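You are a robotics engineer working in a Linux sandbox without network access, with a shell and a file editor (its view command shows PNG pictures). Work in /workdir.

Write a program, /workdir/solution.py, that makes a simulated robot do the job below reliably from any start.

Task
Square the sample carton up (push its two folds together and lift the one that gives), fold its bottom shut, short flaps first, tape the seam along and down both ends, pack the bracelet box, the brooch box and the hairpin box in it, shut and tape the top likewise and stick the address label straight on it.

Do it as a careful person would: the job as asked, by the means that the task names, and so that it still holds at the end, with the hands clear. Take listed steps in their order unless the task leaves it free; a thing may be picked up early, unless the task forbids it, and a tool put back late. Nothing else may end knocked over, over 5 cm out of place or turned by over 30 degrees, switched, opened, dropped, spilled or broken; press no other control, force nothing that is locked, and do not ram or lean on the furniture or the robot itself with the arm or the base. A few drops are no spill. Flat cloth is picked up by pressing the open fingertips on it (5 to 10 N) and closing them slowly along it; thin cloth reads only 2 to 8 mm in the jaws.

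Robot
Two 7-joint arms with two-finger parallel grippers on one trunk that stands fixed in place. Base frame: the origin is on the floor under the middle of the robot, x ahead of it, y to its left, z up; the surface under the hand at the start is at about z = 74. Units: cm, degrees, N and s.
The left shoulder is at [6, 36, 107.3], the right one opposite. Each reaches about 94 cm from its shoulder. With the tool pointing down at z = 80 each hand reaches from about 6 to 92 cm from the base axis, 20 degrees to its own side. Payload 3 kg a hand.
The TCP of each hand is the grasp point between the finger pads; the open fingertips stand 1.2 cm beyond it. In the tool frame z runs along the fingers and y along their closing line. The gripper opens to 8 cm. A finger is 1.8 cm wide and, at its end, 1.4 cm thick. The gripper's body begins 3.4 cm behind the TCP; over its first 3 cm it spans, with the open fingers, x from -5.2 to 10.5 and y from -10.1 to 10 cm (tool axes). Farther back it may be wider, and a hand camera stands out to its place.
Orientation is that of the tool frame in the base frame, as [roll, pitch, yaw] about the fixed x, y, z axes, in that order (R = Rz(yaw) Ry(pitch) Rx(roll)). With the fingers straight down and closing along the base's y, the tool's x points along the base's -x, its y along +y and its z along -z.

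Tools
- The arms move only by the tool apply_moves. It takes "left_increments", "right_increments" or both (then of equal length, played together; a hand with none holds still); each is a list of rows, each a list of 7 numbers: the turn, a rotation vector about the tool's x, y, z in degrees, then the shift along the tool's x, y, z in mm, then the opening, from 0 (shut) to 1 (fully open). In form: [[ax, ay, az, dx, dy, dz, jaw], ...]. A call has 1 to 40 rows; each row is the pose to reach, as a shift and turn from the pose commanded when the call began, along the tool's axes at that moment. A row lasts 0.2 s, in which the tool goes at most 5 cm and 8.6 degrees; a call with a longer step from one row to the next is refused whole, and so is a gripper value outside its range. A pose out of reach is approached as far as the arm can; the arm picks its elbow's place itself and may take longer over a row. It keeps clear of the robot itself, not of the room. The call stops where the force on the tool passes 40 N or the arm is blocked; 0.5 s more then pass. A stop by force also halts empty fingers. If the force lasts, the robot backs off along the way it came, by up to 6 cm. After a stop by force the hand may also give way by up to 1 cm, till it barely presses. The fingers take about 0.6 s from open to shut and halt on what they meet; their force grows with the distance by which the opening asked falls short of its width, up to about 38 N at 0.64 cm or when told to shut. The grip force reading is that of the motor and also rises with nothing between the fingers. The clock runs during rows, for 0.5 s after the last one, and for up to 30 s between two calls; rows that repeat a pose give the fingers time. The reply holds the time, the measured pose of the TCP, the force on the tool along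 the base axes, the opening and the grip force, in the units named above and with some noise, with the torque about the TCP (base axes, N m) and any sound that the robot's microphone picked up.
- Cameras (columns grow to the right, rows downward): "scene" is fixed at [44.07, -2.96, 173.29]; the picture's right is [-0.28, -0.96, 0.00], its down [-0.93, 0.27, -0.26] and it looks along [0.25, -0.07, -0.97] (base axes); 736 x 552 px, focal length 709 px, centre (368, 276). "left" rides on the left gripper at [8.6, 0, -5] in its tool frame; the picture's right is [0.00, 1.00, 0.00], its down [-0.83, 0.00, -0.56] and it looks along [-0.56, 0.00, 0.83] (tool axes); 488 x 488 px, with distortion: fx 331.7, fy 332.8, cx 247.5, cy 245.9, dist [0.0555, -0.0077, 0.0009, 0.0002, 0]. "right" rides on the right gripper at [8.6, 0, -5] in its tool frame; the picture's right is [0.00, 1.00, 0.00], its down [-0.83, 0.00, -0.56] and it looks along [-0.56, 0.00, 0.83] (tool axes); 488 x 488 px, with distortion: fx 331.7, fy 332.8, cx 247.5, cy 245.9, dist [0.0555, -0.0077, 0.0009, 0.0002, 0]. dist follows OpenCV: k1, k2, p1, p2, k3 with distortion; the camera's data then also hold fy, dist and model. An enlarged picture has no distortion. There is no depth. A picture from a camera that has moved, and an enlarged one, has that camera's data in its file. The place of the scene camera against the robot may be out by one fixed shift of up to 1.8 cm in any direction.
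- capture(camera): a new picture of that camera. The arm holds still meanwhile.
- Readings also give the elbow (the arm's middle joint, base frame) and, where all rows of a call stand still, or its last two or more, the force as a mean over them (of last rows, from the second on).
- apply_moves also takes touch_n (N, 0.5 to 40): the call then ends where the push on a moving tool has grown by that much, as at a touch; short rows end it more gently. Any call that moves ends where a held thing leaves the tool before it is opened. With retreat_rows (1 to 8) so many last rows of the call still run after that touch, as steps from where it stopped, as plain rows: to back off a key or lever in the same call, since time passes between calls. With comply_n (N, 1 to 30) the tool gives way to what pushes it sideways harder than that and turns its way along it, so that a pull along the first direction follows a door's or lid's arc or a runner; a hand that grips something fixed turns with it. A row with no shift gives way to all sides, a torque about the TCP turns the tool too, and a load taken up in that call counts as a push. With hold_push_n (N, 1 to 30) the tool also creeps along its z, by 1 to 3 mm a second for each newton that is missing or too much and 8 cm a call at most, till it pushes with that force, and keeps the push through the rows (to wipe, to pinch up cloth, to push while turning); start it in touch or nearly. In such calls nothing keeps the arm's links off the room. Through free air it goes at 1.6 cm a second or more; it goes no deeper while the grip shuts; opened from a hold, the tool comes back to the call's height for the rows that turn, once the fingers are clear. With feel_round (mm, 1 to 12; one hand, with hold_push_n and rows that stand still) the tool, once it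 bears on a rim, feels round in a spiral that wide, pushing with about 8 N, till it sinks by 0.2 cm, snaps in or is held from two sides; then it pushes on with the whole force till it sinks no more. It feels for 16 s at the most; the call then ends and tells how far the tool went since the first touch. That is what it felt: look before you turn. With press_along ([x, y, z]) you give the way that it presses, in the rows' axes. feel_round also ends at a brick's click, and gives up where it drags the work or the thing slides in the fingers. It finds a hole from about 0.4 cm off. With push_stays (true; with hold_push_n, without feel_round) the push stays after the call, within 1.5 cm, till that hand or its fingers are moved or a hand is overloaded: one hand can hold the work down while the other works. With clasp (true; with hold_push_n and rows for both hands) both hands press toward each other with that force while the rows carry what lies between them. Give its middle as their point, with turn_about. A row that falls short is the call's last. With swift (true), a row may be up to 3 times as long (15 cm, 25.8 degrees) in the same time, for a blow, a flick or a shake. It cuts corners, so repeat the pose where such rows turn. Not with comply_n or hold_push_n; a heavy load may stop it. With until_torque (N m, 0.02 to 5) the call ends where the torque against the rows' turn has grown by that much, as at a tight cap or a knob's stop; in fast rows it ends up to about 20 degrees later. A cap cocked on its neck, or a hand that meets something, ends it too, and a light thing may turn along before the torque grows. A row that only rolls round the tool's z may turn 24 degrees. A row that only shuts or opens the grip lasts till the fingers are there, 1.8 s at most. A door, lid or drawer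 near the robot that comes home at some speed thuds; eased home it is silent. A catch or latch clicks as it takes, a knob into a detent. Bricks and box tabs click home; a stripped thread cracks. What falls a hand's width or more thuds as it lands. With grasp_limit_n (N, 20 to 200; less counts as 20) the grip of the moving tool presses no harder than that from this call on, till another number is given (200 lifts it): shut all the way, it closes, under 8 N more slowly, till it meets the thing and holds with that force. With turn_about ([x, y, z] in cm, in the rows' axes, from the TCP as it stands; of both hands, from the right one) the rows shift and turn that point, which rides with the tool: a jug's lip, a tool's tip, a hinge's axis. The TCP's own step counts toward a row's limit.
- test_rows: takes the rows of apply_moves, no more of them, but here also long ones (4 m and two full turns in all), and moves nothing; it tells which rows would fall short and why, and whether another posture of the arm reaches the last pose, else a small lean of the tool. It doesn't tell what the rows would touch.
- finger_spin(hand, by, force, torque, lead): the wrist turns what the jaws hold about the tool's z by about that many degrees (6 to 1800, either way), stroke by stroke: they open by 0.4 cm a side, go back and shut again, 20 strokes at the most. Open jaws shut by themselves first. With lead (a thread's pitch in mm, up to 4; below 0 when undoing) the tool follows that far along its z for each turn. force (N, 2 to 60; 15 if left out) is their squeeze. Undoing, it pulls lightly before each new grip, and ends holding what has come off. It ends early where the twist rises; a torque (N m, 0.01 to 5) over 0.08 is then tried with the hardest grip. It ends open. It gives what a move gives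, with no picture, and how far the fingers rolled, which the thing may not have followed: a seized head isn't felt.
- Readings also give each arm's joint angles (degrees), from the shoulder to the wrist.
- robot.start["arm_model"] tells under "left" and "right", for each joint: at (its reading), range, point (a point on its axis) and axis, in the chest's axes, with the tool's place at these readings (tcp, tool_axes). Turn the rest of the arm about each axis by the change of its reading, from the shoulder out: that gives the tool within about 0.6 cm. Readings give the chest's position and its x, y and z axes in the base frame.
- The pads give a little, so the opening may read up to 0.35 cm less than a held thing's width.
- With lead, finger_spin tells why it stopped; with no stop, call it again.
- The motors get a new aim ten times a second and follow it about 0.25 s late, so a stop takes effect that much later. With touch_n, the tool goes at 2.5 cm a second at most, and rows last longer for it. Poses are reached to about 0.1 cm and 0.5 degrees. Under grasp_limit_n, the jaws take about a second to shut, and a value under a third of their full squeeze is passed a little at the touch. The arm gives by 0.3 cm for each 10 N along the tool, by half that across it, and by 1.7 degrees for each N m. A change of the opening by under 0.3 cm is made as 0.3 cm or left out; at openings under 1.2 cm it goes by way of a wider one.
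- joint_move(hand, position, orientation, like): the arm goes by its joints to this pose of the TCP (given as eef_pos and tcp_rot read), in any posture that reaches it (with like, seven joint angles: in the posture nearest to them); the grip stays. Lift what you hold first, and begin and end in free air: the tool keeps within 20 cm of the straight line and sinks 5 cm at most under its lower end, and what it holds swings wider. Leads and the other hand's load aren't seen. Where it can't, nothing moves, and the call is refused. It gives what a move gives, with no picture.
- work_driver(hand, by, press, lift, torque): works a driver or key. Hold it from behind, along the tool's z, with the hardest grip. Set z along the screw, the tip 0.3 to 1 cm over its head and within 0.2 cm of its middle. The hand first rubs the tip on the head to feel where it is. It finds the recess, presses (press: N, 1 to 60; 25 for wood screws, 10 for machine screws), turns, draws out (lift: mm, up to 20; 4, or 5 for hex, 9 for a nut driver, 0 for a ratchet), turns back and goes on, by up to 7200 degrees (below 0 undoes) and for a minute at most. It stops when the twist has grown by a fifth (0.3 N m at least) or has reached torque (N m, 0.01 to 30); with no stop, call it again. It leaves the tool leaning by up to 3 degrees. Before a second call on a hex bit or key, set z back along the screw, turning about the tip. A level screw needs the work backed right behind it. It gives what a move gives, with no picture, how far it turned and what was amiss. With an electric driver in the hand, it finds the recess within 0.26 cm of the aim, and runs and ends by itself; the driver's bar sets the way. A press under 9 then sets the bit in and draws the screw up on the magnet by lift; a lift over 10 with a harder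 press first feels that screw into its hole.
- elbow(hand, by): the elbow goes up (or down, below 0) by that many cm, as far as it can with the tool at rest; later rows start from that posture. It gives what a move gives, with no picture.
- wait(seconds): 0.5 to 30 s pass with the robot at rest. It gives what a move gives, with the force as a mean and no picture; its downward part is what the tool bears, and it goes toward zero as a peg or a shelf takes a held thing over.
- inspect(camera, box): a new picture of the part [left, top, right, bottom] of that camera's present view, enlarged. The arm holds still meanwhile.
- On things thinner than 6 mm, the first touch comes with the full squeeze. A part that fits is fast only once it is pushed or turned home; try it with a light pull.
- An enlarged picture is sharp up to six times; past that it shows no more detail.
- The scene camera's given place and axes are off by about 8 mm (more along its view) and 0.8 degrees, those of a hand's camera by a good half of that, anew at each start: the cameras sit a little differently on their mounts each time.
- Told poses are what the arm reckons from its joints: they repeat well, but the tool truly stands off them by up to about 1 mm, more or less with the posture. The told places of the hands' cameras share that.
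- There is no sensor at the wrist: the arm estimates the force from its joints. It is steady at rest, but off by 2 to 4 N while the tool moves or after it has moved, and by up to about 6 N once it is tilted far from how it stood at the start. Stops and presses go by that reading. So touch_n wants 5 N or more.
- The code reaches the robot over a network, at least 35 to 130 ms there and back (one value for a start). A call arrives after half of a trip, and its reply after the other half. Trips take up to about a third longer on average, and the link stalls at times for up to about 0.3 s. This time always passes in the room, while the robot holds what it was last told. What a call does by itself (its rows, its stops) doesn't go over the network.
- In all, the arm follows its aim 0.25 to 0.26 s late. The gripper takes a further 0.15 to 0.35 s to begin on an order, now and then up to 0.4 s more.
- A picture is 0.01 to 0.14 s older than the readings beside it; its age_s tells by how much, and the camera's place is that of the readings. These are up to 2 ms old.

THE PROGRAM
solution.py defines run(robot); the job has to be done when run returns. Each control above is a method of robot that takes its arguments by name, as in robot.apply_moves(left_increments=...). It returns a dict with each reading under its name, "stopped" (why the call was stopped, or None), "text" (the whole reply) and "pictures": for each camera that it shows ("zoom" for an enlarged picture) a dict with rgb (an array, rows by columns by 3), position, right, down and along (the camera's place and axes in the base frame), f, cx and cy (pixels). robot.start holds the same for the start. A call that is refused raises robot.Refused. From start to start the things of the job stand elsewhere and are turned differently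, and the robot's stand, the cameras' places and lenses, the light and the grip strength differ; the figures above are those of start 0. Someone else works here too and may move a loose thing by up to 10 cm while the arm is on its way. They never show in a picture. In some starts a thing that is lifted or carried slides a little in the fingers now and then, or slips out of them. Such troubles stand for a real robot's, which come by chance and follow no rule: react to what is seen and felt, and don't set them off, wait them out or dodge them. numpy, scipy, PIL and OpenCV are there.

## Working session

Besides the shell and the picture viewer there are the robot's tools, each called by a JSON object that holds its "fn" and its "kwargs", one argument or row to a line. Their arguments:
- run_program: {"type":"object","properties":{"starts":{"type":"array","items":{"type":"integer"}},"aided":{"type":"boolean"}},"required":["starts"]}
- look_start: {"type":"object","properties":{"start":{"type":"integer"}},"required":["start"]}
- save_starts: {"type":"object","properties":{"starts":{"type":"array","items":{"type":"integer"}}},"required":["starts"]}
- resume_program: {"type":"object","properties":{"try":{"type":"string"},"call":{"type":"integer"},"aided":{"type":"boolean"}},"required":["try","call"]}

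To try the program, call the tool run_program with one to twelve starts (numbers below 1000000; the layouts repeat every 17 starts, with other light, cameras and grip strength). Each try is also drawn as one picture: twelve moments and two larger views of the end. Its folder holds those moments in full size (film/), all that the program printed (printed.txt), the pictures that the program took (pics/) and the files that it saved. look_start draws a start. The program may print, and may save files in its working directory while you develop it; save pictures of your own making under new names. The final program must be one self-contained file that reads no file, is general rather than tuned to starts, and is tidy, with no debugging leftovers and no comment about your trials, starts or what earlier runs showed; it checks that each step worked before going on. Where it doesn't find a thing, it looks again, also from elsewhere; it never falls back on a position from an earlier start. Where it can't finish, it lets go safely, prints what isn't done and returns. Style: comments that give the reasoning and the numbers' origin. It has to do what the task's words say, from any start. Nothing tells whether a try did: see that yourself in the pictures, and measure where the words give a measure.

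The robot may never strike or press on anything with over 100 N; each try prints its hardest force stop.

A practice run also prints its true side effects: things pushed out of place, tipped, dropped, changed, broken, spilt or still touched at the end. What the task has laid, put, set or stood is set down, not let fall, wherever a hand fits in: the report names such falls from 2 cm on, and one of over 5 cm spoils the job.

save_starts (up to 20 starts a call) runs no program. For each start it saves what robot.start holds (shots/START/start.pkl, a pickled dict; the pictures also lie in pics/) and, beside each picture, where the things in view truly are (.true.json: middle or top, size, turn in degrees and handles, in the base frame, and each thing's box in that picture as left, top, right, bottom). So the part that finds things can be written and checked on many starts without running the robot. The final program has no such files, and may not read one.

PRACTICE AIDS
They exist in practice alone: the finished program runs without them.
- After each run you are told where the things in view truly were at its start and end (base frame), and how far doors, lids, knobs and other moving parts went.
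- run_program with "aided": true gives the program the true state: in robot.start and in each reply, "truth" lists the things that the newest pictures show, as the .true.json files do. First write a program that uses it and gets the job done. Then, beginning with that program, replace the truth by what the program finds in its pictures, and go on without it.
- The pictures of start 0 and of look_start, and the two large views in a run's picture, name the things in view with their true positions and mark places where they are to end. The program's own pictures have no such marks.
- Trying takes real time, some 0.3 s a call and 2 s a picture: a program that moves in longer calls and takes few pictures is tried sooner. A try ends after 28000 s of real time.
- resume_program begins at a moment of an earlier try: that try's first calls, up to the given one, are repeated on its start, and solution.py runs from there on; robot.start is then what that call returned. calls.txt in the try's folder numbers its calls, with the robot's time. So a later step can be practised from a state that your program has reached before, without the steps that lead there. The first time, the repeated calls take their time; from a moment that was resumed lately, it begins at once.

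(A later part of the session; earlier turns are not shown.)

```bash
cd /workdir; cat src/a_base.py; cat src/b_things.py
```

```text
"""Set up a folding carton, pack three gift boxes in it, tape it shut and label it.

Lengths are in cm, angles in degrees, forces in N, all in the robot's base frame.
Everything is found with the two hand cameras, which are first calibrated on the table.
"""
import contextlib
import copy
import functools
import itertools
import math
from dataclasses import dataclass, field, replace

import cv2
import numpy as np
from scipy import ndimage
from scipy.optimize import least_squares
from scipy.spatial import ConvexHull
from scipy.spatial.transform import Rotation

X, Y, Z = np.eye(3)
HANDS = ('left', 'right')
OTHER = {'left': 'right', 'right': 'left'}
TABLE = 74.0
SHOULDER = {'left': np.array([6.0, 36.0, 107.3]), 'right': np.array([6.0, -36.0, 107.3])}
OPEN = 8.0      # the jaws' full opening
TIP = 1.2       # the fingertips stand this far beyond the TCP


class Snag(Exception):
    """A step did not go as planned."""


# ---------------------------------------------------------------- geometry

def vec(*values):
    return np.array(values, float)


def first(items):
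    return items[0]


def unit(v):
    return np.asarray(v, float) / np.linalg.norm(v)


def level(v):
    return vec(v[0], v[1], 0)


def sind(angle):
    return math.sin(math.radians(angle))


def cosd(angle):
    return math.cos(math.radians(angle))


def wrap(angle, period=360):
    return (angle + period / 2) % period - period / 2


def direction(heading):
    return vec(cosd(heading), sind(heading), 0)


def heading_of(v):
    return math.degrees(math.atan2(v[1], v[0]))


def turned(axis, angle):
    return cv2.Rodrigues(unit(axis) * math.radians(angle))[0]


def rotvec(R):
    return Rotation.from_matrix(R).as_rotvec(degrees=True)


def angle_between(Ra, Rb):
    return float(np.linalg.norm(rotvec(Ra.T @ Rb)))


def tool(toward, lean, camera):
    """Tool axes: fingers leaning from straight down toward a level direction, camera (tool x) on a given side."""
    z = toward * sind(lean) - Z * cosd(lean)
    x = unit(camera - z * (camera @ z))
    return np.column_stack([x, np.cross(z, x), z])


def upright(camera):
    """Tool axes with the fingers straight down."""
    return tool(X, 0, camera)


@dataclass
class Pose:
    """A place and axes; for a hand also the opening of its jaws (None leaves it as it is)."""
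    p: np.ndarray
    R: np.ndarray
    gap: float = None

    def __add__(self, shift):
        return Pose(self.p + shift, self.R, self.gap)

    def __matmul__(self, other):
        return Pose(self.p + self.R @ other.p, self.R @ other.R, other.gap)

    def inverse(self):
        return Pose(-self.R.T @ self.p, self.R.T)

    def place(self, points):
        return np.asarray(points, float) @ self.R.T + self.p

    def at_height(self, z):
        return Pose(vec(self.p[0], self.p[1], z), self.R, self.gap)

    def opened(self, gap):
        return Pose(self.p, self.R, gap)

    @property
    def heading(self):
        return heading_of(self.R[:, 0])

    @property
    def angles(self):
        return Rotation.from_matrix(self.R).as_euler('xyz', degrees=True)


def lying_at(p, heading):
    return Pose(np.asarray(p, float), turned(Z, heading))


def posed(p, angles):
    """The pose with this roll, pitch and yaw."""
    return Pose(np.asarray(p, float), Rotation.from_euler('xyz', angles, degrees=True).as_matrix())


def tip_at(point, R, edge, gap):
    """The pose that puts the fingertips' end, `edge` along tool x from their middle, on a point."""
    return Pose(point - R @ vec(edge, 0, TIP), R, gap)


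def patch(middle, heading, length, width):
    """A block over a rectangle of the table."""
    return lying_at(level(middle) + TABLE * Z, heading), vec(length, width, 20)


def clearance(points, blocks):
    """Least distance from points to blocks (pose of the middle, size); below 0 inside one."""
    least = math.inf
    for pose, size in blocks:
        q = np.abs((points - pose.p) @ pose.R) - np.asarray(size) / 2
        least = min(least, (np.linalg.norm(np.maximum(q, 0), axis=1) + np.minimum(q.max(axis=1), 0)).min())
    return least


# ---------------------------------------------------------------- arms

class Arms:
    """Moves in the base frame, on top of the robot's tool-frame rows."""

    PARK = {'left': Pose(vec(45, 42, 108), upright(-X)), 'right': Pose(vec(45, -45, 108), upright(-X))}

    def __init__(self, robot):
        self.robot = robot
        self.readings = robot.start
        self.sounds = []
        self.dropped = False        # whether a held thing has left the fingers
        self.aim = {hand: self.pose(hand) for hand in HANDS}

    def call(self, control, **arguments):
        reply = getattr(self.robot, control)(**arguments)
        if 'left_eef_pos' in reply:
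            self.readings = reply
        self.dropped |= 'left the tool' in (reply.get('stopped') or '')
        for line in reply['text'].splitlines():
            if line.startswith('heard:'):
                self.sounds += line[6:].replace(',', ' ').split()
        return reply

    def pose(self, hand):
        return posed(self.readings[hand + '_eef_pos'], self.readings[hand + '_tcp_rot']).opened(self.width(hand))

    def width(self, hand):
        return self.readings[hand + '_gripper_width']

    def force(self, hand):
        return vec(*self.readings[hand + '_ft_force'])

    def wait(self, seconds):
        self.call('wait', seconds=seconds)

    def rows(self, ways, step, turn):
        """Cut the hands' ways into equally many poses, each within step and turn of the last."""
        rows = {hand: [self.aim[hand]] for hand in ways}
        for goals in zip(*ways.values()):
            legs = {hand: (rows[hand][-1], goal) for hand, goal in zip(ways, goals)}
            count = max(1, *(math.ceil(max(np.linalg.norm(b.p - a.p) / step, angle_between(a.R, b.R) / turn) - 1e-6)
                             for a, b in legs.values()))
            for hand, (a, b) in legs.items():
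                swing, gap = rotvec(a.R.T @ b.R), a.gap if b.gap is None else b.gap
                for t in np.arange(1, count + 1) / count:
                    R = a.R @ Rotation.from_rotvec(swing * t, degrees=True).as_matrix()
                    rows[hand].append(Pose(a.p + t * (b.p - a.p), R, a.gap + t * (gap - a.gap)))
        return {hand: poses[1:] for hand, poses in rows.items()}

    def move(self, ways, step=3.0, turn=7.0, settle=0, **options):
        """Go through poses ({hand: pose or list}) in straight lines; True if a touch that was asked for came."""
        rows = self.rows({hand: way if isinstance(way, list) else [way] for hand, way in ways.items()}, step, turn)
        rows = {hand: poses + poses[-1:] * settle for hand, poses in rows.items()}
        for row in range(0, len(next(iter(rows.values()))), 40):
            increments = {}
            for hand, poses in rows.items():
                back = self.aim[hand].inverse()
                increments[hand + '_increments'] = [
                    [*map(float, rotvec(q.R)), *map(float, 10 * q.p), float(np.clip(q.gap / OPEN, 0, 1))]
                    for q in (back @ pose for pose in poses[row:row + 40])]
            stopped = self.call('apply_moves', **increments, **options)['stopped']
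            for hand, poses in rows.items():
                self.aim[hand] = poses[row:row + 40][-1]
            short = [hand for hand in rows if np.linalg.norm(self.pose(hand).p - self.aim[hand].p) > 1.6
                     or angle_between(self.pose(hand).R, self.aim[hand].R) > 6]
            if stopped or short:
                for hand in rows:
                    self.aim[hand] = self.pose(hand).opened(self.aim[hand].gap)
                if stopped and 'touch_n' in options and 'as was asked' in stopped:
                    return True
                raise Snag(stopped or f'the {short[0]} hand fell short of its pose')
        return False

    def go(self, hand, way, **options):
        return self.move({hand: way}, **options)

    def shift(self, hand, by, **options):
        return self.go(hand, self.aim[hand] + by, **options)

    def grip(self, hand, gap, **options):
        self.aim[hand] = self.aim[hand].opened(gap)
        self.go(hand, self.aim[hand], settle=5, **options)

    def within_reach(self, hand, pose):
        """The pose, drawn toward the shoulder where the reach ends."""
        while self.spare_reach(hand, pose) < -0.5:
            pose += unit(level(SHOULDER[hand] - pose.p)) / 2
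        return pose

    def column(self, hand, pose, z):
        """The way up from a pose to height z."""
        return [self.within_reach(hand, pose.at_height(height))
                for height in np.linspace(pose.p[2], z, math.ceil((z - pose.p[2]) / 4) + 1)[1:]]

    def follow(self, ways, **options):
        """Move along ways of unequal length; a hand that is through waits at its end."""
        ways = {hand: way for hand, way in ways.items() if way}
        if ways:
            count = max(map(len, ways.values()))
            self.move({hand: way + way[-1:] * (count - len(way)) for hand, way in ways.items()}, **options)

    def rise(self, z, *hands):
        self.follow({hand: self.column(hand, self.aim[hand], z) for hand in hands if self.aim[hand].p[2] < z - 1}, step=4.5)

    def unwind(self, hand, z):
        """Raise the whole arm about its shoulder. That works even where the wrist's joints are at their limits."""
        shoulder = lying_at(SHOULDER[hand], 0)
        way = [self.aim[hand]]
        axis = np.cross(way[0].p - shoulder.p, Z)
        while way[-1].p[2] < z:
            way.append(shoulder @ Pose(0 * X, turned(axis, 3)) @ shoulder.inverse() @ way[-1])
        self.go(hand, way)

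    @staticmethod
    def posture(hand, pose):
        """Joint angles near the usual elbow-up posture for a pose."""
        side = 1 if hand == 'left' else -1
        bearing = heading_of(pose.p - SHOULDER[hand])
        tilt = Rotation.align_vectors([-Z], [pose.R[:, 2]])[0]
        # Joint 7 runs from -209 to 119 and follows the tool's yaw against the arm's bearing.
        roll = wrap(side * (heading_of(-tilt.apply(pose.R[:, 0])) - bearing) + 45) - 45
        return [-side * bearing, 15, 0, 120, 0, 50, roll]

    def swing(self, hand, pose, like=None):
        """Go by the joints, which also sets the arm's posture."""
        reply = self.call('joint_move', hand=hand, position=[float(x) for x in pose.p],
                          orientation=[float(x) for x in pose.angles],
                          like=[float(x) for x in like or self.posture(hand, pose)])
        self.aim[hand] = (self.pose(hand) if reply['stopped'] else pose).opened(self.aim[hand].gap)
        if reply['stopped']:
            raise Snag(reply['stopped'])

    def lower_elbow(self, hand, z):
        """In straight moves the elbow creeps upward, which takes the wrist through its singular posture."""
        by = z - self.readings[hand + '_elbow'][2]
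        if by < -2:
            self.call('elbow', hand=hand, by=float(by))

    def hop(self, goals, high, like=None):
        """Up, across by the joints and straight down to the goals."""
        self.rise(high, *goals)
        ways = {hand: self.column(hand, goal, max(high, goal.p[2]))[::-1] + [goal] for hand, goal in goals.items()}
        # The hand whose goal lies clearer of the other hand goes first.
        order = sorted(goals, key=lambda hand: -np.linalg.norm(ways[hand][0].p - self.aim[OTHER[hand]].p))
        for hand in order:
            try:
                self.swing(hand, ways[hand][0], like and like.get(hand))
            except self.robot.Refused:
                # No direct way: a hand that is still to move steps aside, and this one starts afresh.
                for other in order[order.index(hand):][::-1]:
                    self.swing(other, self.PARK[other].at_height(high))
                self.swing(hand, ways[hand][0], like and like.get(hand))
        self.follow({hand: way for hand, way in ways.items()
                     if len(way) > 1 or way[0].gap not in (None, self.aim[hand].gap)}, step=4.5)

    def crossing(self, hand, goal):
        """A straight way to the goal on which the hand spins in the sense that its last joint has room for."""
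        start, side = self.aim[hand], 1 if hand == 'left' else -1
        spin = (side * (self.posture(hand, goal)[6] - self.posture(hand, start)[6])
                + heading_of(goal.p - SHOULDER[hand]) - heading_of(start.p - SHOULDER[hand]))
        lean = Rotation.from_matrix((turned(Z, spin) @ start.R).T @ goal.R).as_rotvec()
        return [Pose(start.p + t * (goal.p - start.p), turned(Z, t * spin) @ start.R @ cv2.Rodrigues(t * lean)[0], start.gap)
                for t in np.linspace(0, 1, 17)]

    def carry(self, hand, goal, load, blocks):
        """Take a load (points in the tool's axes) to over the goal, no higher than it must go: it might slip."""
        way = self.crossing(hand, goal)
        points = np.vstack([part - pose.p[2] * Z for pose in way for part in (pose.place(load), self.outline(hand, pose))])
        z = max(way[0].p[2], goal.p[2])
        while clearance(points + z * Z, blocks) < 1.5 and z < 125:
            z += 1
        self.go(hand, [self.within_reach(hand, pose.at_height(z)) for pose in way], step=2.5, settle=1)

    def park(self, *hands, high=108):
        self.hop({hand: self.PARK[hand].at_height(high) for hand in hands
                  if np.linalg.norm(self.aim[hand].p - self.PARK[hand].at_height(high).p) > 1}, high)

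    def give_way(self, hand, point):
        """Park a hand, and farther out if the other one is to work at a point on its side."""
        if abs(point[1] - self.PARK[hand].p[1]) > 32:
            self.park(hand)
        else:
            self.hop({hand: self.PARK[hand] + vec(-10, math.copysign(23, self.PARK[hand].p[1]), 4)}, 108)

    def outline(self, hand, pose):
        """Points on the outside of a hand and its wrist, for judging room."""
        half = pose.gap / 2
        points = [(x, y, z) for x in (-2, 2) for y in np.linspace(-10.1, 10.1, 9) for z in (-3.4, -10)]
        points += [(x, y, z) for x, z in ((-5.2, -4.2), (6.7, -3.2), (10.5, -3.2)) for y in (-1.7, 0, 1.7)]
        points += [(x, s * (half + y), z) for x in (-0.9, 0.9) for s in (-1, 1) for y, z in ((1.4, TIP), (2.6, -3.4))]
        # The wrist's housing begins 11 cm behind the TCP, on the side of the shoulder; the forearm bulges toward the other arm.
        aside = unit(np.cross(pose.R[:, 2], SHOULDER[hand] - pose.p))
        inward, inner = np.cross(aside, pose.R[:, 2]), aside if hand == 'right' else -aside
        housing = [pose.p - back * pose.R[:, 2] + d * inward + s * inner
                   for d in (4, 8, 12, 17) for s, back in ((-5, 11), (0, 11), (5, 11), (9, 14), (13.5, 14))]
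        return np.vstack([pose.place(points), housing])

    def spare_roll(self, hand, pose):
        """How much farther the last joint could turn in the usual posture."""
        return 164 - abs(self.posture(hand, pose)[6] + 45)

    @staticmethod
    def spare_reach(hand, pose):
        """How much farther the wrist, 21 cm behind the TCP, could go from the shoulder."""
        return 78.5 - np.linalg.norm(pose.p - 21 * pose.R[:, 2] - SHOULDER[hand])


# ---------------------------------------------------------------- the things' shapes

@dataclass
class Shape:
    """What a camera sees of a thing: solid blocks (pose of the middle, size), further lines, spots of one colour.

    covers are blocks that only hide what lies behind them.
    """
    blocks: list
    lines: list = ()
    colour: str = 'wood'
    spots: np.ndarray = field(default_factory=lambda: np.zeros((0, 3)))
    covers: list = ()

    def at(self, pose):
        return Shape([(pose @ block, size) for block, size in self.blocks], [pose.place(line) for line in self.lines],
                     self.colour, pose.place(self.spots), [(pose @ block, size) for block, size in self.covers])

    def strokes(self):
        """The two ends of every short piece of the edges."""
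        lines = [pose.place(line) for pose, size in self.blocks for line in block_edges(*size)] + list(self.lines)
        return np.vstack([line[:-1] for line in lines]), np.vstack([line[1:] for line in lines])

    def hides(self, points, eye):
        """Whether a block lies between each point and the eye."""
        hidden = np.zeros(len(points), bool)
        for pose, size in (*self.blocks, *self.covers):
            start, ray, half = (points - pose.p) @ pose.R, (eye - points) @ pose.R + 1e-9, np.asarray(size) / 2 - 0.02
            crossings = np.sort([(-half - start) / ray, (half - start) / ray], axis=0)
            hidden |= np.maximum(crossings[0].max(axis=1), 0) < np.minimum(crossings[1].min(axis=1), 1)
        return hidden


@functools.cache
def block_edges(*size):
    return [np.linspace(corner, corner + size[axis] * np.eye(3)[axis], round(size[axis]) + 1)
            for corner in np.array(list(itertools.product((-0.5, 0.5), repeat=3))) * size
            for axis in range(3) if corner[axis] < 0 and size[axis] > 1]


def block(middle, size):
    return lying_at(middle, 0), size


def ring(middle, radius, start=0, end=360):
    angles = np.linspace(start, end, round(radius * (end - start) / 45) + 5)
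    return np.array([middle + radius * direction(angle) for angle in angles])


def polygon(corners):
    return np.vstack([np.linspace(a, b, round(np.linalg.norm(b - a)) + 1) for a, b in zip(corners, corners[1:] + corners[:1])])


def spots(middle, length, width, count=6):
    steps = np.linspace(-0.5, 0.5, count)
    return np.array([middle + vec(length * x, width * y, 0) for x in steps for y in steps])


# Colours, as the logarithms of red over green and of blue over green, less those of the table's wood.
PALETTE = {'wood': (0, 0), 'card': (0.11, -0.17), 'print': (0.32, -0.23), 'tape': (0.24, -0.68), 'red': (1.0, 0),
           'white': (-0.13, 0.26), 'blue': (-0.48, 0.62), 'bracelet': (0.3, 1.1), 'brooch': (-0.21, 0.03),
           'hairpin': (-0.09, -0.19)}

# The carton, measured between the middles of its card: hinge to hinge, wall height, flap length, thickness.
LONG, WIDE, WALL, FLAP, CARD = 22.36, 15.36, 9.6, 7.5, 0.36
SHORT_FLAPS, LONG_FLAPS = ('left', 'right'), ('near', 'far')

# Gift boxes: length, width, height. A box's axes run along these three from its middle.
BOXES = {'bracelet': vec(10.5, 5.0, 3.2), 'brooch': vec(7.5, 5.2, 3.6), 'hairpin': vec(9.5, 4.4, 3.0)}

# The tape gun's axes: from the handle's middle toward the nose, to the roll's side, and away from the steel plate.
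ROLL, ROLLER = vec(13.0, 2.65, 0), vec(23.2, -3.2, 0)       # their middles; the radii are 5.35 and 1.2
NOSE_TIP = vec(24.4, 0, -2.9)       # how far the nose and the plate stand out
TAIL = vec(-3.4, 0, 0)
HANDLE = block((0.7, 0, 0), (12.85, 2.0, 2.45))
PLATE = polygon([vec(u, v, -2.9) for u, v in ((5.3, 4), (16, 4), (24.2, -3.2), (23.5, -4.2), (19, -3.1), (5.3, -1.55))])
GUN_BODY = block((14.85, 1.8, -0.25), (19.1, 12.4, 5.3))
GUN_OUTLINE = np.vstack([ring(ROLL, 5.35), PLATE, np.linspace(-5.7 * X, 5 * X, 6)])
GUN_LEVEL = TABLE + 2.9     # the handle's height when it lies on its plate

# Its blue parts are the handle and the roll's hub. Three crossed blocks stand for the round roll.
GUN = Shape([HANDLE], [ring(ROLL + w * Z, radius) for w in (2.4, -2.4) for radius in (5.35, 3.64)]
            + [ring(ROLLER + (0.3, 0.1, 2.4), 1.2), PLATE], 'blue',
            np.vstack([spots(ROLL + 2.4 * Z, 4.4, 4.4, 4)] + [spots(out * Z, 10, 1, 4) @ turned(X, angle) for angle, out in (
                (0, 1.25), (90, 1.02), (180, 1.25), (270, 1.02))]),
            [(lying_at(ROLL, angle), (7.5, 7.5, 4.8)) for angle in (0, 30, 60)] + [block((11, 1.2, -2.7), (11.4, 5.5, 0.4))])
# Seen from ahead, the tape's two edges on their way to the roller.
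GUN_NOSE = Shape([], [np.linspace((19, -4.2, w), (23.2, -4.4, w), 9) for w in (-2.4, 2.4)], 'tape',
                 spots(0 * X, 2.5, 4, 4) @ turned(X, 90) + (21.8, -4.4, 0))


def on_its_plate(gun):
    return gun.R[2, 2] > cosd(5) and gun.p[2] < GUN_LEVEL + 1


def gun_grip(slide=0.0, turn=0.0):
    """The hand's pose in the gun's axes. It leans so that the handle's tail bears on it: the gun is nose-heavy.

    The jaws leave the gun free to slide along itself and to turn about that tail.
    """
    tail = vec(-3.2, 0, 1.2)
    return Pose(tail + slide * X, turned(Y, turn)) @ Pose(vec(5.27, 0, 0.08) - tail, tool(X, 27, X))


# The label lies on its feeder and overhangs it. Its axes: from its middle away from the overhang, to the left, up.
LABEL, FEEDER = vec(11.4, 7.6), vec(11.8, 12.0, 7.5)
BARE_LABEL = Shape([block((0, 0, 0), (11.6, 7.7, 0.06))], (), 'white', spots(0.05 * Z, 10.4, 6.6))
FED_LABEL = replace(BARE_LABEL, blocks=BARE_LABEL.blocks + [block((3.05, 0, -3.87), (10.75, 11.8, 7.25))])

# The leaflet is a tent of card. Its axes: from the middle of its front edge to the back, to the left, up.
PANEL = Pose(vec(4.82, 0, 13.25), turned(Y, -70))
LEAFLET = Shape([(PANEL, (28.2, 42, 0.1))], (), 'white', PANEL.place(spots(0.1 * Z, 26, 40, 12)))

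# The open fingers' sharp edges, in the tool's axes: the tip, both sides of the light back, and the dark pad's foot.
FINGERS = Shape([], [np.linspace(*np.multiply(ends, (1, side, 1)), 12) for side in (-1, 1) for ends in (
    ((0.9, 4.2, 1), (0.9, 5.3, 1)), ((0.9, 4.9, 0.9), (0.9, 4.9, -0.5)), ((0.9, 5.4, 0.9), (0.9, 5.4, -0.5)),
    ((0.9, 4.9, -0.5), (-0.9, 4.9, -0.5)))])


def box_shape(name):
    """A box shows its lid, which ends half a centimetre over the table."""
    length, width, height = BOXES[name]
    return Shape([block((0, 0, 0.2), (length, width, height - 0.6))], (), name, spots(height / 2 * Z, length - 1, width - 1))


@dataclass
class Carton:
    """Where the carton is and how it is folded.

    It lies (on a long wall), stands bottom up (on its open top flaps) or stands upright (on its shut bottom).
    a runs along the seam from the left end to the right one, n across it to the far side.
    skew is the angle from a to the end walls. flaps are the upper four: 0 stands open, 90 is shut.
    """
    c: np.ndarray
    heading: float
    stage: str = 'lying'
    skew: float = 2.0
    flaps: dict = field(default_factory=lambda: dict.fromkeys(SHORT_FLAPS + LONG_FLAPS, 0.0))

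    @property
    def a(self):
        return direction(self.heading)

    @property
    def n(self):
        return direction(self.heading + 90)

    @property
    def rim(self):
        """Height of the long flaps' hinges; the short flaps hinge one thickness lower."""
        return TABLE + WALL + (FLAP + 0.1 if self.stage == 'bottom up' else CARD / 2)

    @property
    def height(self):
        if self.stage == 'lying':
            return TABLE + CARD + WIDE * sind(self.skew)
        return self.rim + FLAP * max(0, *(cosd(angle) for angle in self.flaps.values()))

    @property
    def loose(self):
        """The angles that may have changed and that can be seen."""
        if self.skew < 80:
            return ('skew',)
        return LONG_FLAPS if self.flaps['near'] > 20 else ('skew',) + SHORT_FLAPS + LONG_FLAPS

    def inward(self, side):
        return {'left': self.a, 'right': -self.a, 'near': self.n, 'far': -self.n}[side]

    def folded(self, **flaps):
        return replace(self, flaps={**self.flaps, **flaps})

    def shape(self):
        """Four walls with a flap at either end; the hinges between the walls lie on their inner faces."""
        lower = 90 if self.stage == 'upright' else 0
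        across, blocks = direction(self.skew), []
        for side, along, middle, length in (('near', X, -7.5 * across, 22), ('far', -X, 7.5 * across, 22),
                                            ('left', -across, -11 * X, 15), ('right', across, 11 * X, 15)):
            inward = np.cross(Z, along)
            wall = Pose(middle - CARD / 2 * inward, np.column_stack([along, inward, Z]))
            height = WALL - 2 * CARD * (side in SHORT_FLAPS)
            blocks.append((wall, (length - 0.2, CARD, height)))
            for up, angle in ((1, self.flaps[side]), (-1, lower)):
                hinge = Pose(up * height / 2 * Z, turned(X, -up * angle))
                blocks.append((wall @ hinge @ lying_at(up * FLAP / 2 * Z, 0), (length - 2 * CARD, CARD, FLAP)))
        if self.stage == 'lying':
            # The far wall is on top and shows its print.
            return Shape(blocks, (), 'print', spots(0 * X, 9, 4) @ turned(X, 90) + 7.5 * across + CARD * Y).at(
                Pose(self.c + (TABLE + CARD + 7.5 * sind(self.skew)) * Z, np.column_stack([self.a, Z, -self.n])))
        return Shape(blocks).at(lying_at(self.c + (self.rim - WALL / 2) * Z, self.heading))

    def solids(self):
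        """Blocks that a hand has to keep clear of."""
        size = vec(LONG + CARD, WIDE + CARD, self.rim - TABLE)
        body = [(lying_at(self.c + (TABLE + size[2] / 2) * Z, self.heading), size)] if self.skew > 80 else []
        return self.shape().blocks + body

    def on_flap(self, side, angle, out, face):
        """A point on a long flap at this angle, `out` from its hinge, on its inner (1) or outer (-1) face."""
        m = self.inward(side)
        along, normal = m * sind(angle) + Z * cosd(angle), m * cosd(angle) - Z * sind(angle)
        return self.c - WIDE / 2 * m + self.rim * Z + out * along + face * CARD / 2 * normal
```

```bash
cd /workdir; sed -n 1,470p src/d_job.py
```

```text
# ---------------------------------------------------------------- the job

class Job:
    """The steps. Each looks before it touches and checks what it has done."""

    # With the seam at this heading the right hand can draw the gun along it while the left holds the flaps.
    SEAM = -60
    # With its elbow turned in, the left arm's wrist stays clear of its limits while it pushes on the left end wall.
    ELBOW_IN = [80, 17, -70, 110, 53, 94, -129]

    def __init__(self, robot):
        self.arms = Arms(robot)
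        self.eyes = Eyes(self.arms)
        self.troubles = Snag, robot.Refused
        self.carton = self.gun = self.gun_home = self.label = self.leaflet = None
        self.next_carton = None     # what the step in hand is about to make of the carton
        self.boxes = {}             # those on the table
        self.packed = []
        self.creased, self.taped = set(), set()     # the carton's stages in which that has been done
        self.tape_checked = True
        self.labelled = False
        self.put_down = None        # how to be rid of what a hand holds
        self.flat_place = self.work_place = None
        self.random = np.random.default_rng(0)

    def pick(self, options, merit):
        """One of the options with the most merit. Chance decides among near equals, so that a second try differs."""
        return max(options, key=lambda option: merit(option) + 0.2 * self.random.random())

    # ------------------------------------------------------------ looking round

    def look_round(self, setbacks):
        """Three views from each hand. After a setback they come from other places, and more cover the carton's top and the table's ends."""
        arms, views = self.arms, []
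        shift, turn = ((0, 0), (4, 25), (-4, -20))[setbacks % 3]
        stations = [(50, 36, 114, 0, 16), (60, 46, 110, 90, 0), (66, 30, 108, 155, 0)]
        if setbacks:
            stations = [(55, 22, 122, 90, 0), (50, 42, 114, -100 - turn, 0), (68, 38, 112, -45 - turn, 10)] + stations
        arms.rise(110, *HANDS)
        for x, y, z, yaw, lean in stations:
            # Mirrored about y = -19, the middle of the things' usual spread.
            arms.hop({hand: Pose(vec(x + shift, -19 + side * y, z), tool(X, lean, -direction(-side * (yaw + turn))), OPEN)
                      for hand, side in (('right', -1), ('left', 1))}, z)
            views += self.eyes.look(*HANDS)
        return views

    def take_stock(self, setbacks):
        """Find all the things afresh."""
        eyes, views = self.eyes, self.look_round(setbacks)
        if eyes.table_edges is None:
            eyes.calibrate(views)
        eyes.find_table(views)
        self.gun = eyes.fallen_gun(views) if self.gun_home else eyes.gun(views)
        self.label, self.leaflet = eyes.label(views), eyes.leaflet(views)
        self.find_carton(views)
        self.boxes = {name: eyes.box(name, views) for name in BOXES if name not in self.packed}
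        if self.carton.stage == 'lying':
            # The flat carton and the right hand beside it need 25.5 cm from the gun; farther right than
            # y = -26 the left hand would not reach. The standing carton keeps 8 cm to the left of that.
            y = max(self.gun.place(GUN.strokes()[0])[:, 1].max() + 25.5, -26)
            self.flat_place, self.work_place = vec(57, y, 0), vec(55, np.clip(y + 8, -15, -10), 0)

    def find_carton(self, views):
        """Of the states that the carton may be in, take the one that fits best."""
        eyes, found = self.eyes, []
        searches = [functools.partial(eyes.carton, views, k, () if k.stage in self.taped else k.loose)
                    for k in (self.carton, self.next_carton) if k]
        if not self.taped:
            searches += [functools.partial(eyes.lying_carton, views, skew) for skew in (2, 20)[:1 + len(searches)]]
        for search in searches:
            with contextlib.suppress(Snag):
                found.append(search())
        if not found:
            raise Snag('the carton is not to be seen')
        self.carton, self.next_carton = max(found, key=lambda k: eyes.support(views, k.shape())), None

    def view_carton(self, *loose, hands=HANDS, apart=13):
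        """Look at the carton from beyond its ends and measure its place and the angles named as loose."""
        k = self.carton
        z = max(104, k.height + 16)
        goals = {'right': Pose(k.c + apart * k.a + z * Z, upright(k.a), OPEN),
                 'left': Pose(k.c - apart * k.a + z * Z, upright(-k.a), OPEN)}
        self.arms.hop({hand: goal for hand, goal in goals.items() if hand in hands}, z)
        views = self.eyes.look(*hands)
        self.carton, self.next_carton = self.eyes.carton(views, k, loose), None
        return views

    # ------------------------------------------------------------ gift boxes

    def fixtures(self):
        """The feeder with the label's overhang, and the leaflet's front."""
        return [(self.label @ lying_at((1.3, 0, -FEEDER[2] / 2), 0), FEEDER + 2.6 * X),
                (self.leaflet @ PANEL @ lying_at(-5 * Z, 0), (28.2, 42, 10))]

    def open_carton_block(self, c, heading):
        """The upright carton with its long flaps spread."""
        return (lying_at(c + (TABLE + 8.7) * Z, heading), vec(LONG + 1, WIDE + 2 * FLAP + 1, 17.4))

    def work_blocks(self):
        """The room near the table that the carton, the hands and the gun will sweep."""
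        blocks = [patch(self.work_place, self.SEAM, 24, 32), patch(self.work_place, self.SEAM, 50, 8)]
        if self.carton.stage == 'lying':
            blocks += [patch(pose.p, pose.heading, 37, 24.6) for pose in self.drag_way()]
            blocks += [patch(self.flat_place, -90, 48, 24.6), patch(self.flat_place, -90, 61, 4)]    # hands, camera
        return blocks

    @staticmethod
    def box_outline(name, box):
        return box.place(spots(0 * X, *BOXES[name][:2], 5))

    def obstacles(self, name):
        """What stands in the way of a hand that takes this box."""
        blocks = self.fixtures() + [(box, BOXES[other]) for other, box in self.boxes.items() if other != name]
        if self.carton.stage == 'upright':
            blocks.append(self.open_carton_block(self.carton.c, self.carton.heading))
        return blocks

    def solids(self, but=None):
        """Everything on the table, as blocks."""
        gun = [(self.gun @ pose, size) for pose, size in (HANDLE, GUN_BODY) if but != 'gun']
        boxes = [(box, BOXES[name]) for name, box in self.boxes.items() if name != but]
        return self.fixtures() + gun + boxes + (self.carton.solids() if but != 'carton' else [])

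    @staticmethod
    def box_grip(name, end, inset, lean, depth):
        """A hand's pose in the box's axes: `inset` from one end, leaning toward the other, tips `depth` below the lid."""
        length, width, height = BOXES[name]
        return Pose(vec(end * (inset - length / 2), 0, height / 2 + TIP - depth), tool(end * X, lean, end * X),
                    min(OPEN, width + 2.4))

    def room_for(self, hand, pose, blocks):
        arms = self.arms
        return min(clearance(arms.outline(hand, pose), blocks), arms.spare_reach(hand, pose),
                   1 + arms.spare_roll(hand, pose) / 15)

    def packing_grips(self, name):
        """The hand's body is wider than the carton, so the TCP stays 6 cm over its floor.

        The two boxes that go on the floor are held by one end and hang aslant, so that their other end
        reaches down to it. The bracelet box goes on top of them and is held level.
        """
        inset, lean, depth = (4.0, 0, 1.9) if name == 'bracelet' else (1.3, 20, 1.2)
        return [self.box_grip(name, end, inset, lean, depth) for end in (1, -1)]

    def parking_grips(self, name):
        return [self.box_grip(name, end, BOXES[name][0] / 2 + off, lean, 1.9)
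                for lean, off in ((0, 0), (15, 0), (0, -2), (0, 2), (25, 0)) for end in (1, -1)]

    def spot_quality(self, name, box, work):
        """Room left, in cm, for a box that waits here until it is packed."""
        outline = self.box_outline(name, box)
        others = self.obstacles(name)
        room = min(clearance(outline, work), self.eyes.margin(outline).min() - 1, clearance(outline, others) - 2)
        if room > -3:
            others.append(self.open_carton_block(self.work_place, self.SEAM))
            room = min(room, max(self.room_for('left', box @ grip, others) for grip in self.packing_grips(name)))
        return room

    def boxes_in_the_way(self):
        work = self.work_blocks()
        return [name for name, box in self.boxes.items() if self.spot_quality(name, box, work) < 0.5]

    def clear_workplace(self):
        """Move a gift box out of the room that the work on the carton needs."""
        name = max(self.boxes_in_the_way(), key=lambda name: self.boxes[name].p[1])
        work, blocks = self.work_blocks(), self.obstacles(name)

        def choose(box):
            # The left hand does it if it can; the right one only gets a box part of the way.
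            return max(((min(self.room_for(hand, box @ grip, blocks), enough), hand, grip)
                        for hand, enough in (('left', 1.5), ('right', 0.5)) for grip in self.parking_grips(name)), key=first)

        def merit(spot):
            # Up to 2 cm of room count; beyond that, spots far out on the left leave most for the next box.
            return (min(self.spot_quality(name, spot, work), 2) + 3 * min(self.room_for(hand, spot @ grip, blocks) - 1, 0)
                    + 0.02 * spot.p[1] - 1e-4 * angle_between(spot.R, self.boxes[name].R))
        hand, grip = self.take_box(name, choose)
        spot = max((lying_at((x, y, self.boxes[name].p[2]), heading) for x in range(40, 82, 2)
                    for y in range(0, 44 if hand == 'left' else 22, 2) for heading in range(0, 360, 45)), key=merit)
        self.set_box(hand, name, grip, spot)
        self.boxes[name] = self.eyes.box(name, self.eyes.look(hand), spot)

    def slide(self, hand, way, z):
        """Press the fingertips on something whose top is at about height z and draw it along the table."""
        arms = self.arms
        arms.go(hand, way[0] + 4 * Z)
        if arms.go(hand, way[0] + 0.8 * Z, step=0.5, touch_n=12):
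            raise Snag(f'something is in the way of the {hand} hand')
        if not arms.go(hand, way[0].at_height(z + TIP - 0.8), step=0.12, touch_n=6):
            raise Snag('there is nothing under the fingertips')
        arms.shift(hand, -0.25 * Z)      # 8 N, at the arm's 0.3 cm per 10 N
        sunk = (arms.aim[hand].p[2] - way[0].p[2]) * Z
        arms.go(hand, [pose + sunk for pose in way[1:]], step=1, turn=2)
        arms.shift(hand, 5 * Z)

    def nudge(self, point, shift, blocks, gap=0.6):
        """Slide a thing by this point of its top, with the hand and in the way that has most room."""
        options = [(hand, Pose(point + TIP * Z, tool(direction(yaw), lean, direction(yaw)), gap))
                   for lean in (0, 15, -15, -25, 30, 45) for hand in HANDS for yaw in range(0, 360, 20)]

        def merit(option):
            hand, pose = option
            return min(3, *(self.room_for(hand, pose + d, blocks) for d in (0, shift))) + pose.R[2, 2] * -2
        hand, pose = self.pick(options, merit)
        self.arms.give_way(OTHER[hand], point)
        self.arms.hop({hand: pose + 8 * Z}, max(102, self.carton.height + 14))
        self.slide(hand, [pose, pose + shift], point[2])

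    def free_box(self, name, choose):
        """Slide a box by its lid away from what leaves the hand no room to grasp it."""
        box, blocks = self.boxes[name], self.obstacles(name)
        near = blocks + [(pose + 1 * Z, size) for pose, size in self.carton.shape().blocks]

        def merit(shift):
            outlines = np.vstack([self.box_outline(name, box + t * shift) for t in (0.5, 1)])
            return min(choose(box + shift)[0], 1.5, 2 + 3 * clearance(outlines, near), self.eyes.margin(outlines).min())
        shift = max((d * direction(heading) for d in (4, 7, 10) for heading in range(0, 360, 30)), key=merit)
        self.nudge(box.p + BOXES[name][2] / 2 * Z, shift, blocks)
        self.boxes[name] = box + shift

    def take_box(self, name, choose):
        """Look at a box from above and grasp it as `choose` says (room to spare, hand, grip)."""
        arms = self.arms
        for attempt in range(5):
            if choose(self.boxes[name])[0] < 0.4 and attempt < 2:
                self.free_box(name, choose)
            _, hand, grip = choose(self.boxes[name])
            pose = self.boxes[name] @ grip
            high = max(102, self.carton.height + 14)
            if np.linalg.norm(level(arms.aim[hand].p - pose.p)) > 12 or angle_between(arms.aim[hand].R, pose.R) > 30:
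                if self.carton.stage != 'upright' or np.linalg.norm(level(arms.aim[OTHER[hand]].p - pose.p)) < 30:
                    arms.park(OTHER[hand])
                arms.hop({hand: pose.at_height(high)}, high)
            arms.go(hand, pose + 11 * Z, settle=2)
            was, self.boxes[name] = self.boxes[name], self.eyes.box(name, self.eyes.look(hand), self.boxes[name])
            if np.linalg.norm(self.boxes[name].p - was.p) > 1 or angle_between(self.boxes[name].R, was.R) > 10:
                continue
            pose = self.boxes[name] @ grip
            arms.go(hand, pose + 3.5 * Z)
            if not arms.go(hand, pose, step=0.4, touch_n=8):
                arms.grip(hand, 0, grasp_limit_n=20)
                if abs(arms.width(hand) - BOXES[name][1]) < 0.6:
                    self.put_down = functools.partial(self.set_box, hand, name, grip, self.boxes[name])
                    return hand, grip
                arms.grip(hand, grip.gap)
            arms.shift(hand, 11 * Z)
        raise Snag(f'could not grasp the {name} box')

    def carry_box(self, hand, name, grip, goal):
        self.arms.carry(hand, goal + 3 * Z, grip.inverse().place(box_shape(name).strokes()[0]), self.solids(but=name))

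    def set_box(self, hand, name, grip, spot):
        arms, pose = self.arms, spot @ grip
        self.carry_box(hand, name, grip, pose)
        arms.go(hand, pose.opened(0) + 2 * Z)
        arms.go(hand, pose.opened(0) + (-0.3 * Z), step=0.25, touch_n=6)
        self.put_down = None
        arms.grip(hand, pose.gap)
        arms.go(hand, pose + 11 * Z, settle=2)

    def pack(self):
        """Brooch and hairpin box go side by side on the floor, the bracelet box across them.

        So all stay about 1 cm clear of the short flaps, which swing down past level when they are creased.
        """
        arms = self.arms
        # The TCP's place along a and n, its height, and the camera's heading from a.
        places = {'brooch': (1.9, -2.0, 80.8, 194), 'hairpin': (-2.9, 2.4, 80.8, 10), 'bracelet': (0, 1.25, 81.0, -90)}
        name = next(name for name in places if name not in self.packed)
        along, across, z, turn = places[name]

        def choose(box):
            return max(((self.room_for('left', box @ grip, self.obstacles(name)), 'left', grip)
                        for grip in self.packing_grips(name)), key=first)

        def goal():
            k = self.carton
            return Pose(k.c + along * k.a + across * k.n + z * Z, upright(direction(k.heading + turn)))
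        self.view_carton(hands=['right'], apart=24)
        _, grip = self.take_box(name, choose)
        self.carry_box('left', name, grip, goal())
        self.carton = self.eyes.carton(self.eyes.look(*HANDS), self.carton)
        arms.go('left', [goal().at_height(arms.aim['left'].p[2]), goal() + 4 * Z], step=2)
        if arms.go('left', goal(), step=0.4, touch_n=8) and arms.pose('left').p[2] > z + 1.5:
            raise Snag(f'the {name} box does not go into the carton')
        self.put_down = None
        arms.grip('left', BOXES[name][1] + 0.5)
        arms.go('left', goal().at_height(100), settle=2)
        self.check_packed(name, self.eyes.look('left'))

    def check_packed(self, name, views):
        k = self.carton
        plan, share = self.eyes.shares(views, name, TABLE + 5)
        inside = (np.abs((plan.points - k.c) @ np.column_stack([k.a, k.n])) < (LONG / 2, WIDE / 2)).all(axis=2)
        # A lid has 40 square cm; a third of that must show.
        if share[inside].sum() * plan.step ** 2 < 13:
            raise Snag(f'the {name} box is not in the carton')
        self.packed.append(name)
        self.boxes.pop(name, None)

    # ------------------------------------------------------------ setting the carton up

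    def drag_way(self):
        """Poses of the flat carton on a way to its place that passes gun, feeder and leaflet."""
        k = self.carton
        start, change = vec(*k.c[:2], k.heading), vec(*(self.flat_place - k.c)[:2], wrap(-90 - k.heading))
        things = np.vstack([self.gun.place(GUN.strokes()[0]), self.label.place(FED_LABEL.strokes()[0]),
                            self.leaflet.place(np.linspace(-21 * Y, 21 * Y, 22))])

        def way(via):
            shares = np.vstack([np.linspace((0, 0, 0), via, 5), np.linspace(via, (1, 1, 1), 5)[1:]])
            return [lying_at((x, y, 0), heading) for x, y, heading in start + shares * change]

        def merit(via):
            room = min(clearance(things, [patch(pose.p, pose.heading, 37, 24.6) for pose in way(via)]), 1.5)
            return room - 0.1 * np.linalg.norm(np.subtract(via, 0.5))
        return way(max(itertools.product((0, 0.5, 1, 1.2), (0, 0.5, 1), (0, 0.5, 1)), key=merit))

    def drag_flat(self):
        """Slide the flat carton, under two fingertips, to where both hands reach its folds."""
        arms = self.arms
        arms.park('left')
        for attempt in range(7):
            k = self.carton
            arms.hop({'right': Pose(k.c - 6 * X + 104 * Z, upright(-X), OPEN)}, 104)
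            k = self.carton = self.eyes.carton(self.eyes.look('right'), k)
            if self.lies_in_place(1.5, 4) or self.boxes_in_the_way():
                return
            # The wrist takes 70 degrees in one go, half of them to either side.
            way = [pose for pose in self.drag_way() if abs(wrap(pose.heading - k.heading)) < 71]
            turn = wrap(way[-1].heading - k.heading)
            touch = Pose(3 * X + (k.height + TIP) * Z, upright(-direction(-turn / 2 - k.heading)))
            self.slide('right', [pose @ touch for pose in way], TABLE + 1.2)
            self.carton = replace(k, c=way[-1].p, heading=way[-1].heading)
        raise Snag('the flat carton does not follow the fingers')

    def lies_in_place(self, distance, angle):
        return np.linalg.norm(self.carton.c - self.flat_place) < distance and abs(wrap(self.carton.heading + 90)) < angle

    def open_tube(self):
        """Push the two folds together and lift the right one, which gives, until the creases have taken a set."""
        arms = self.arms
        self.view_carton()
        if not self.lies_in_place(2.5, 7):
            return
        k = self.carton
        h, R = k.a, upright(-k.a)
        # The left fingertips reach down to the table; the right ones meet only the upper layer's edge.
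        def beside(distance, up=0):
            return {'right': Pose(k.c + distance * h + (76 + up) * Z, R, 4.8),
                    'left': Pose(k.c - distance * h + (75.25 + up) * Z, R, 4.8)}
        arms.hop(beside(21.3, 4), 100)
        arms.move(beside(21.3), step=1)
        if not arms.move(beside(18), step=0.3, touch_n=8):
            raise Snag('the folds are not between the hands')
        fold = level(arms.pose('left').p + arms.pose('right').p) / 2 - 18.5 * h + TABLE * Z

        # A TCP is 0.8 cm from the fold that it touches; 0.8 cm further in, the hands push with 20 N.
        def right(angle, squeeze, up):
            corner = fold + 22 * h + CARD * Z + 15 * (cosd(angle) * h + sind(angle) * Z)
            return Pose(corner + (0.8 - squeeze + CARD * sind(angle)) * h + up * Z, R)

        def left(angle, squeeze, lean):
            back = CARD * sind(angle) + 0.8 * cosd(lean) + 0.9 * sind(lean) - squeeze
            return Pose(fold - back * h + (0.05 + TIP * cosd(lean) + 0.6 * sind(lean)) * Z, tool(h, lean, -h))
        # The wall's angle, the squeeze, the left hand's lean away from the rising wall, the right TCP over its fold.
        arc = ((2, .8, 0, 1.12), (6, .8, 0, 1.12), (14, .8, 0, 1.1), (22, .4, 0, 1.0), (35, .25, 5, .7),
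               (45, .25, 12, .5), (55, .25, 20, .3), (68, .25, 21, .3))
        for part, step in ((arc[:1], 0.3), (arc[1:], 0.6)):
            arms.move({'right': [right(angle, squeeze, up) for angle, squeeze, _, up in part],
                       'left': [left(angle, squeeze, lean) for angle, squeeze, lean, _ in part]},
                      step=step, turn=2, settle=2)
        arms.go('right', [right(angle, -0.3, 1) for angle in (55, 45, 35, 25)] + [right(20, -2, 1)], step=0.7)
        arms.move({'left': arms.aim['left'] + (10 * Z - 2 * h), 'right': arms.aim['right'] + 10 * Z})
        self.carton = replace(k, c=level(fold) + 18 * h, skew=20)
        self.view_carton('skew')
        if self.carton.skew < 10:
            raise Snag('the carton has not opened')

    def stand_tube(self):
        """Take the upper bottom flap by its edge; the tube then hangs bottom up and is stood on its top flaps."""
        arms, k = self.arms, self.carton
        e = k.n
        # 1 cm right of the tube's middle, so that it hangs level.
        edge = k.c + 1 * k.a - (WALL / 2 + FLAP) * e + (k.height + 0.8) * Z

        def at(inward, z, lean, gap):
            return Pose(level(edge) + inward * e + z * Z, tool(e, lean, -k.a), gap)
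        arms.park('right', high=104)
        arms.hop({'left': at(-2, edge[2], 45, OPEN)}, 100)
        arms.go('left', at(3.3, edge[2], 45, OPEN), step=1)
        arms.go('left', [at(3.3, 84, 55, 4), at(3.0, 87, 60, 1.6)], step=1, turn=3)
        arms.grip('left', 0)
        if not 0.05 < arms.width('left') < 0.8:
            raise Snag('the flap is not between the fingers')
        a, n, skew = direction(self.SEAM), direction(self.SEAM + 90), 28
        goal = Pose(self.work_place + WIDE / 2 * n - 6 * a, upright(-a))
        standing = Carton(self.work_place + WIDE / 2 * (n - direction(self.SEAM + skew)), self.SEAM, 'bottom up', skew)
        self.next_carton, self.put_down = standing, functools.partial(self.lower, 'left')
        arms.go('left', [at(8, 97, 30, None), goal.at_height(101)], step=2, turn=4)
        self.lower('left')
        arms.grip('left', 2)
        arms.shift('left', 7 * Z)
        self.carton = standing
        self.view_carton('skew')

    def lower(self, *hands):
        """Bring the held carton straight down until it stands."""
        arms, self.put_down = self.arms, None
        drop = min(arms.aim[hand].p[2] for hand in hands) - TABLE - 4
        arms.move({hand: arms.aim[hand] + (-drop * Z) for hand in hands}, step=0.3, touch_n=6)

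    def push_short_flap(self, hand, k, aside):
        """Fold a bottom short flap in with open jaws, then stay behind its wall as a fence."""
        m = k.inward(hand)
        hinge = k.c - 11 * m + k.rim * Z

        def at(inward, up, lean):
            return Pose(hinge + aside * k.n + inward * m + up * Z, tool(m, lean, -Z), OPEN)
        self.arms.go(hand, [at(-1.8, -0.5, 48), at(-1.8, 4, 52), at(0.8, 3.6, 62), at(2, 2, 63), at(2, 0.6, 55),
                            at(2, 0.2, 52), at(1.8, -0.3, 48)], step=0.7, turn=3)
        self.arms.wait(4)
        self.arms.go(hand, [at(1.5, 3.5, 50), at(-3, 3, 50), at(-3, -2, 50), at(-1.8, -2, 50)], step=1.5)

    def square_up(self):
        """The right hand holds the far wall by its flap, the left swings the end wall square and a little past.

        The tube would spring back; the first short flap, once it is in, keeps it square.
        """
        arms, was = self.arms, self.carton
        a, n = was.a, was.n
        k = replace(was, c=was.c + WIDE / 2 * (direction(was.heading + was.skew) - n), skew=90)
        pinch = Pose(k.c + WIDE / 2 * n + 2 * a + (k.height - 1.7) * Z, tool(-a, 25, Z), 2.4)

        def wall(angle, off=0):
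            along, normal = -direction(k.heading + angle), direction(k.heading + angle - 90)
            corner = k.c + 7.5 * n - 11 * a
            return Pose(corner + 7.2 * along - (1.8 + off) * normal + (k.rim - 2.2) * Z, tool(normal, 45, -Z), OPEN)
        arms.hop({'left': wall(was.skew, 3.5).at_height(108), 'right': pinch + (5 * Z + 2 * a)}, 110, {'left': self.ELBOW_IN})
        arms.go('right', pinch, step=1)
        arms.grip('right', 0)
        if not 0.05 < arms.width('right') < 0.8:
            raise Snag('the far flap is not between the fingers')
        arms.go('left', wall(was.skew, 3.5))
        arms.go('left', [wall(angle) for angle in np.linspace(was.skew, 108, 9)], step=1, turn=3)
        arms.wait(6)
        arms.go('left', [wall(100), wall(90)], step=1, turn=3)
        self.push_short_flap('left', k, 0.4)
        arms.grip('right', 2.4)
        arms.hop({'right': Pose(k.c + 14.5 * a + k.rim * Z, tool(-a, 48, -Z), OPEN)}, 110)
        self.push_short_flap('right', k, 0)
        arms.move({hand: arms.aim[hand] + (-3 * k.inward(hand)) for hand in HANDS})
        self.carton = replace(k, skew=87.4).folded(left=65, right=65)
        self.view_carton(*SHORT_FLAPS)

    def stands_in_place(self):
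        return np.linalg.norm(self.carton.c - self.work_place) < 3.5 and abs(wrap(self.carton.heading - self.SEAM)) < 6

    def slide_carton(self, to=None):
        """Take the standing carton between the hands by its end walls and slide it, as a rule back to the workplace."""
        arms = self.arms
        self.view_carton()
        k = self.carton
        goal = replace(k, c=self.work_place, heading=self.SEAM) if to is None else replace(k, c=to)

        def both(k, off):
            return {hand: tip_at(k.c - (11.36 + off) * k.inward(hand) + (k.rim - 2.5) * Z, tool(k.inward(hand), 50, -Z), -0.9, OPEN)
                    for hand in HANDS}
```

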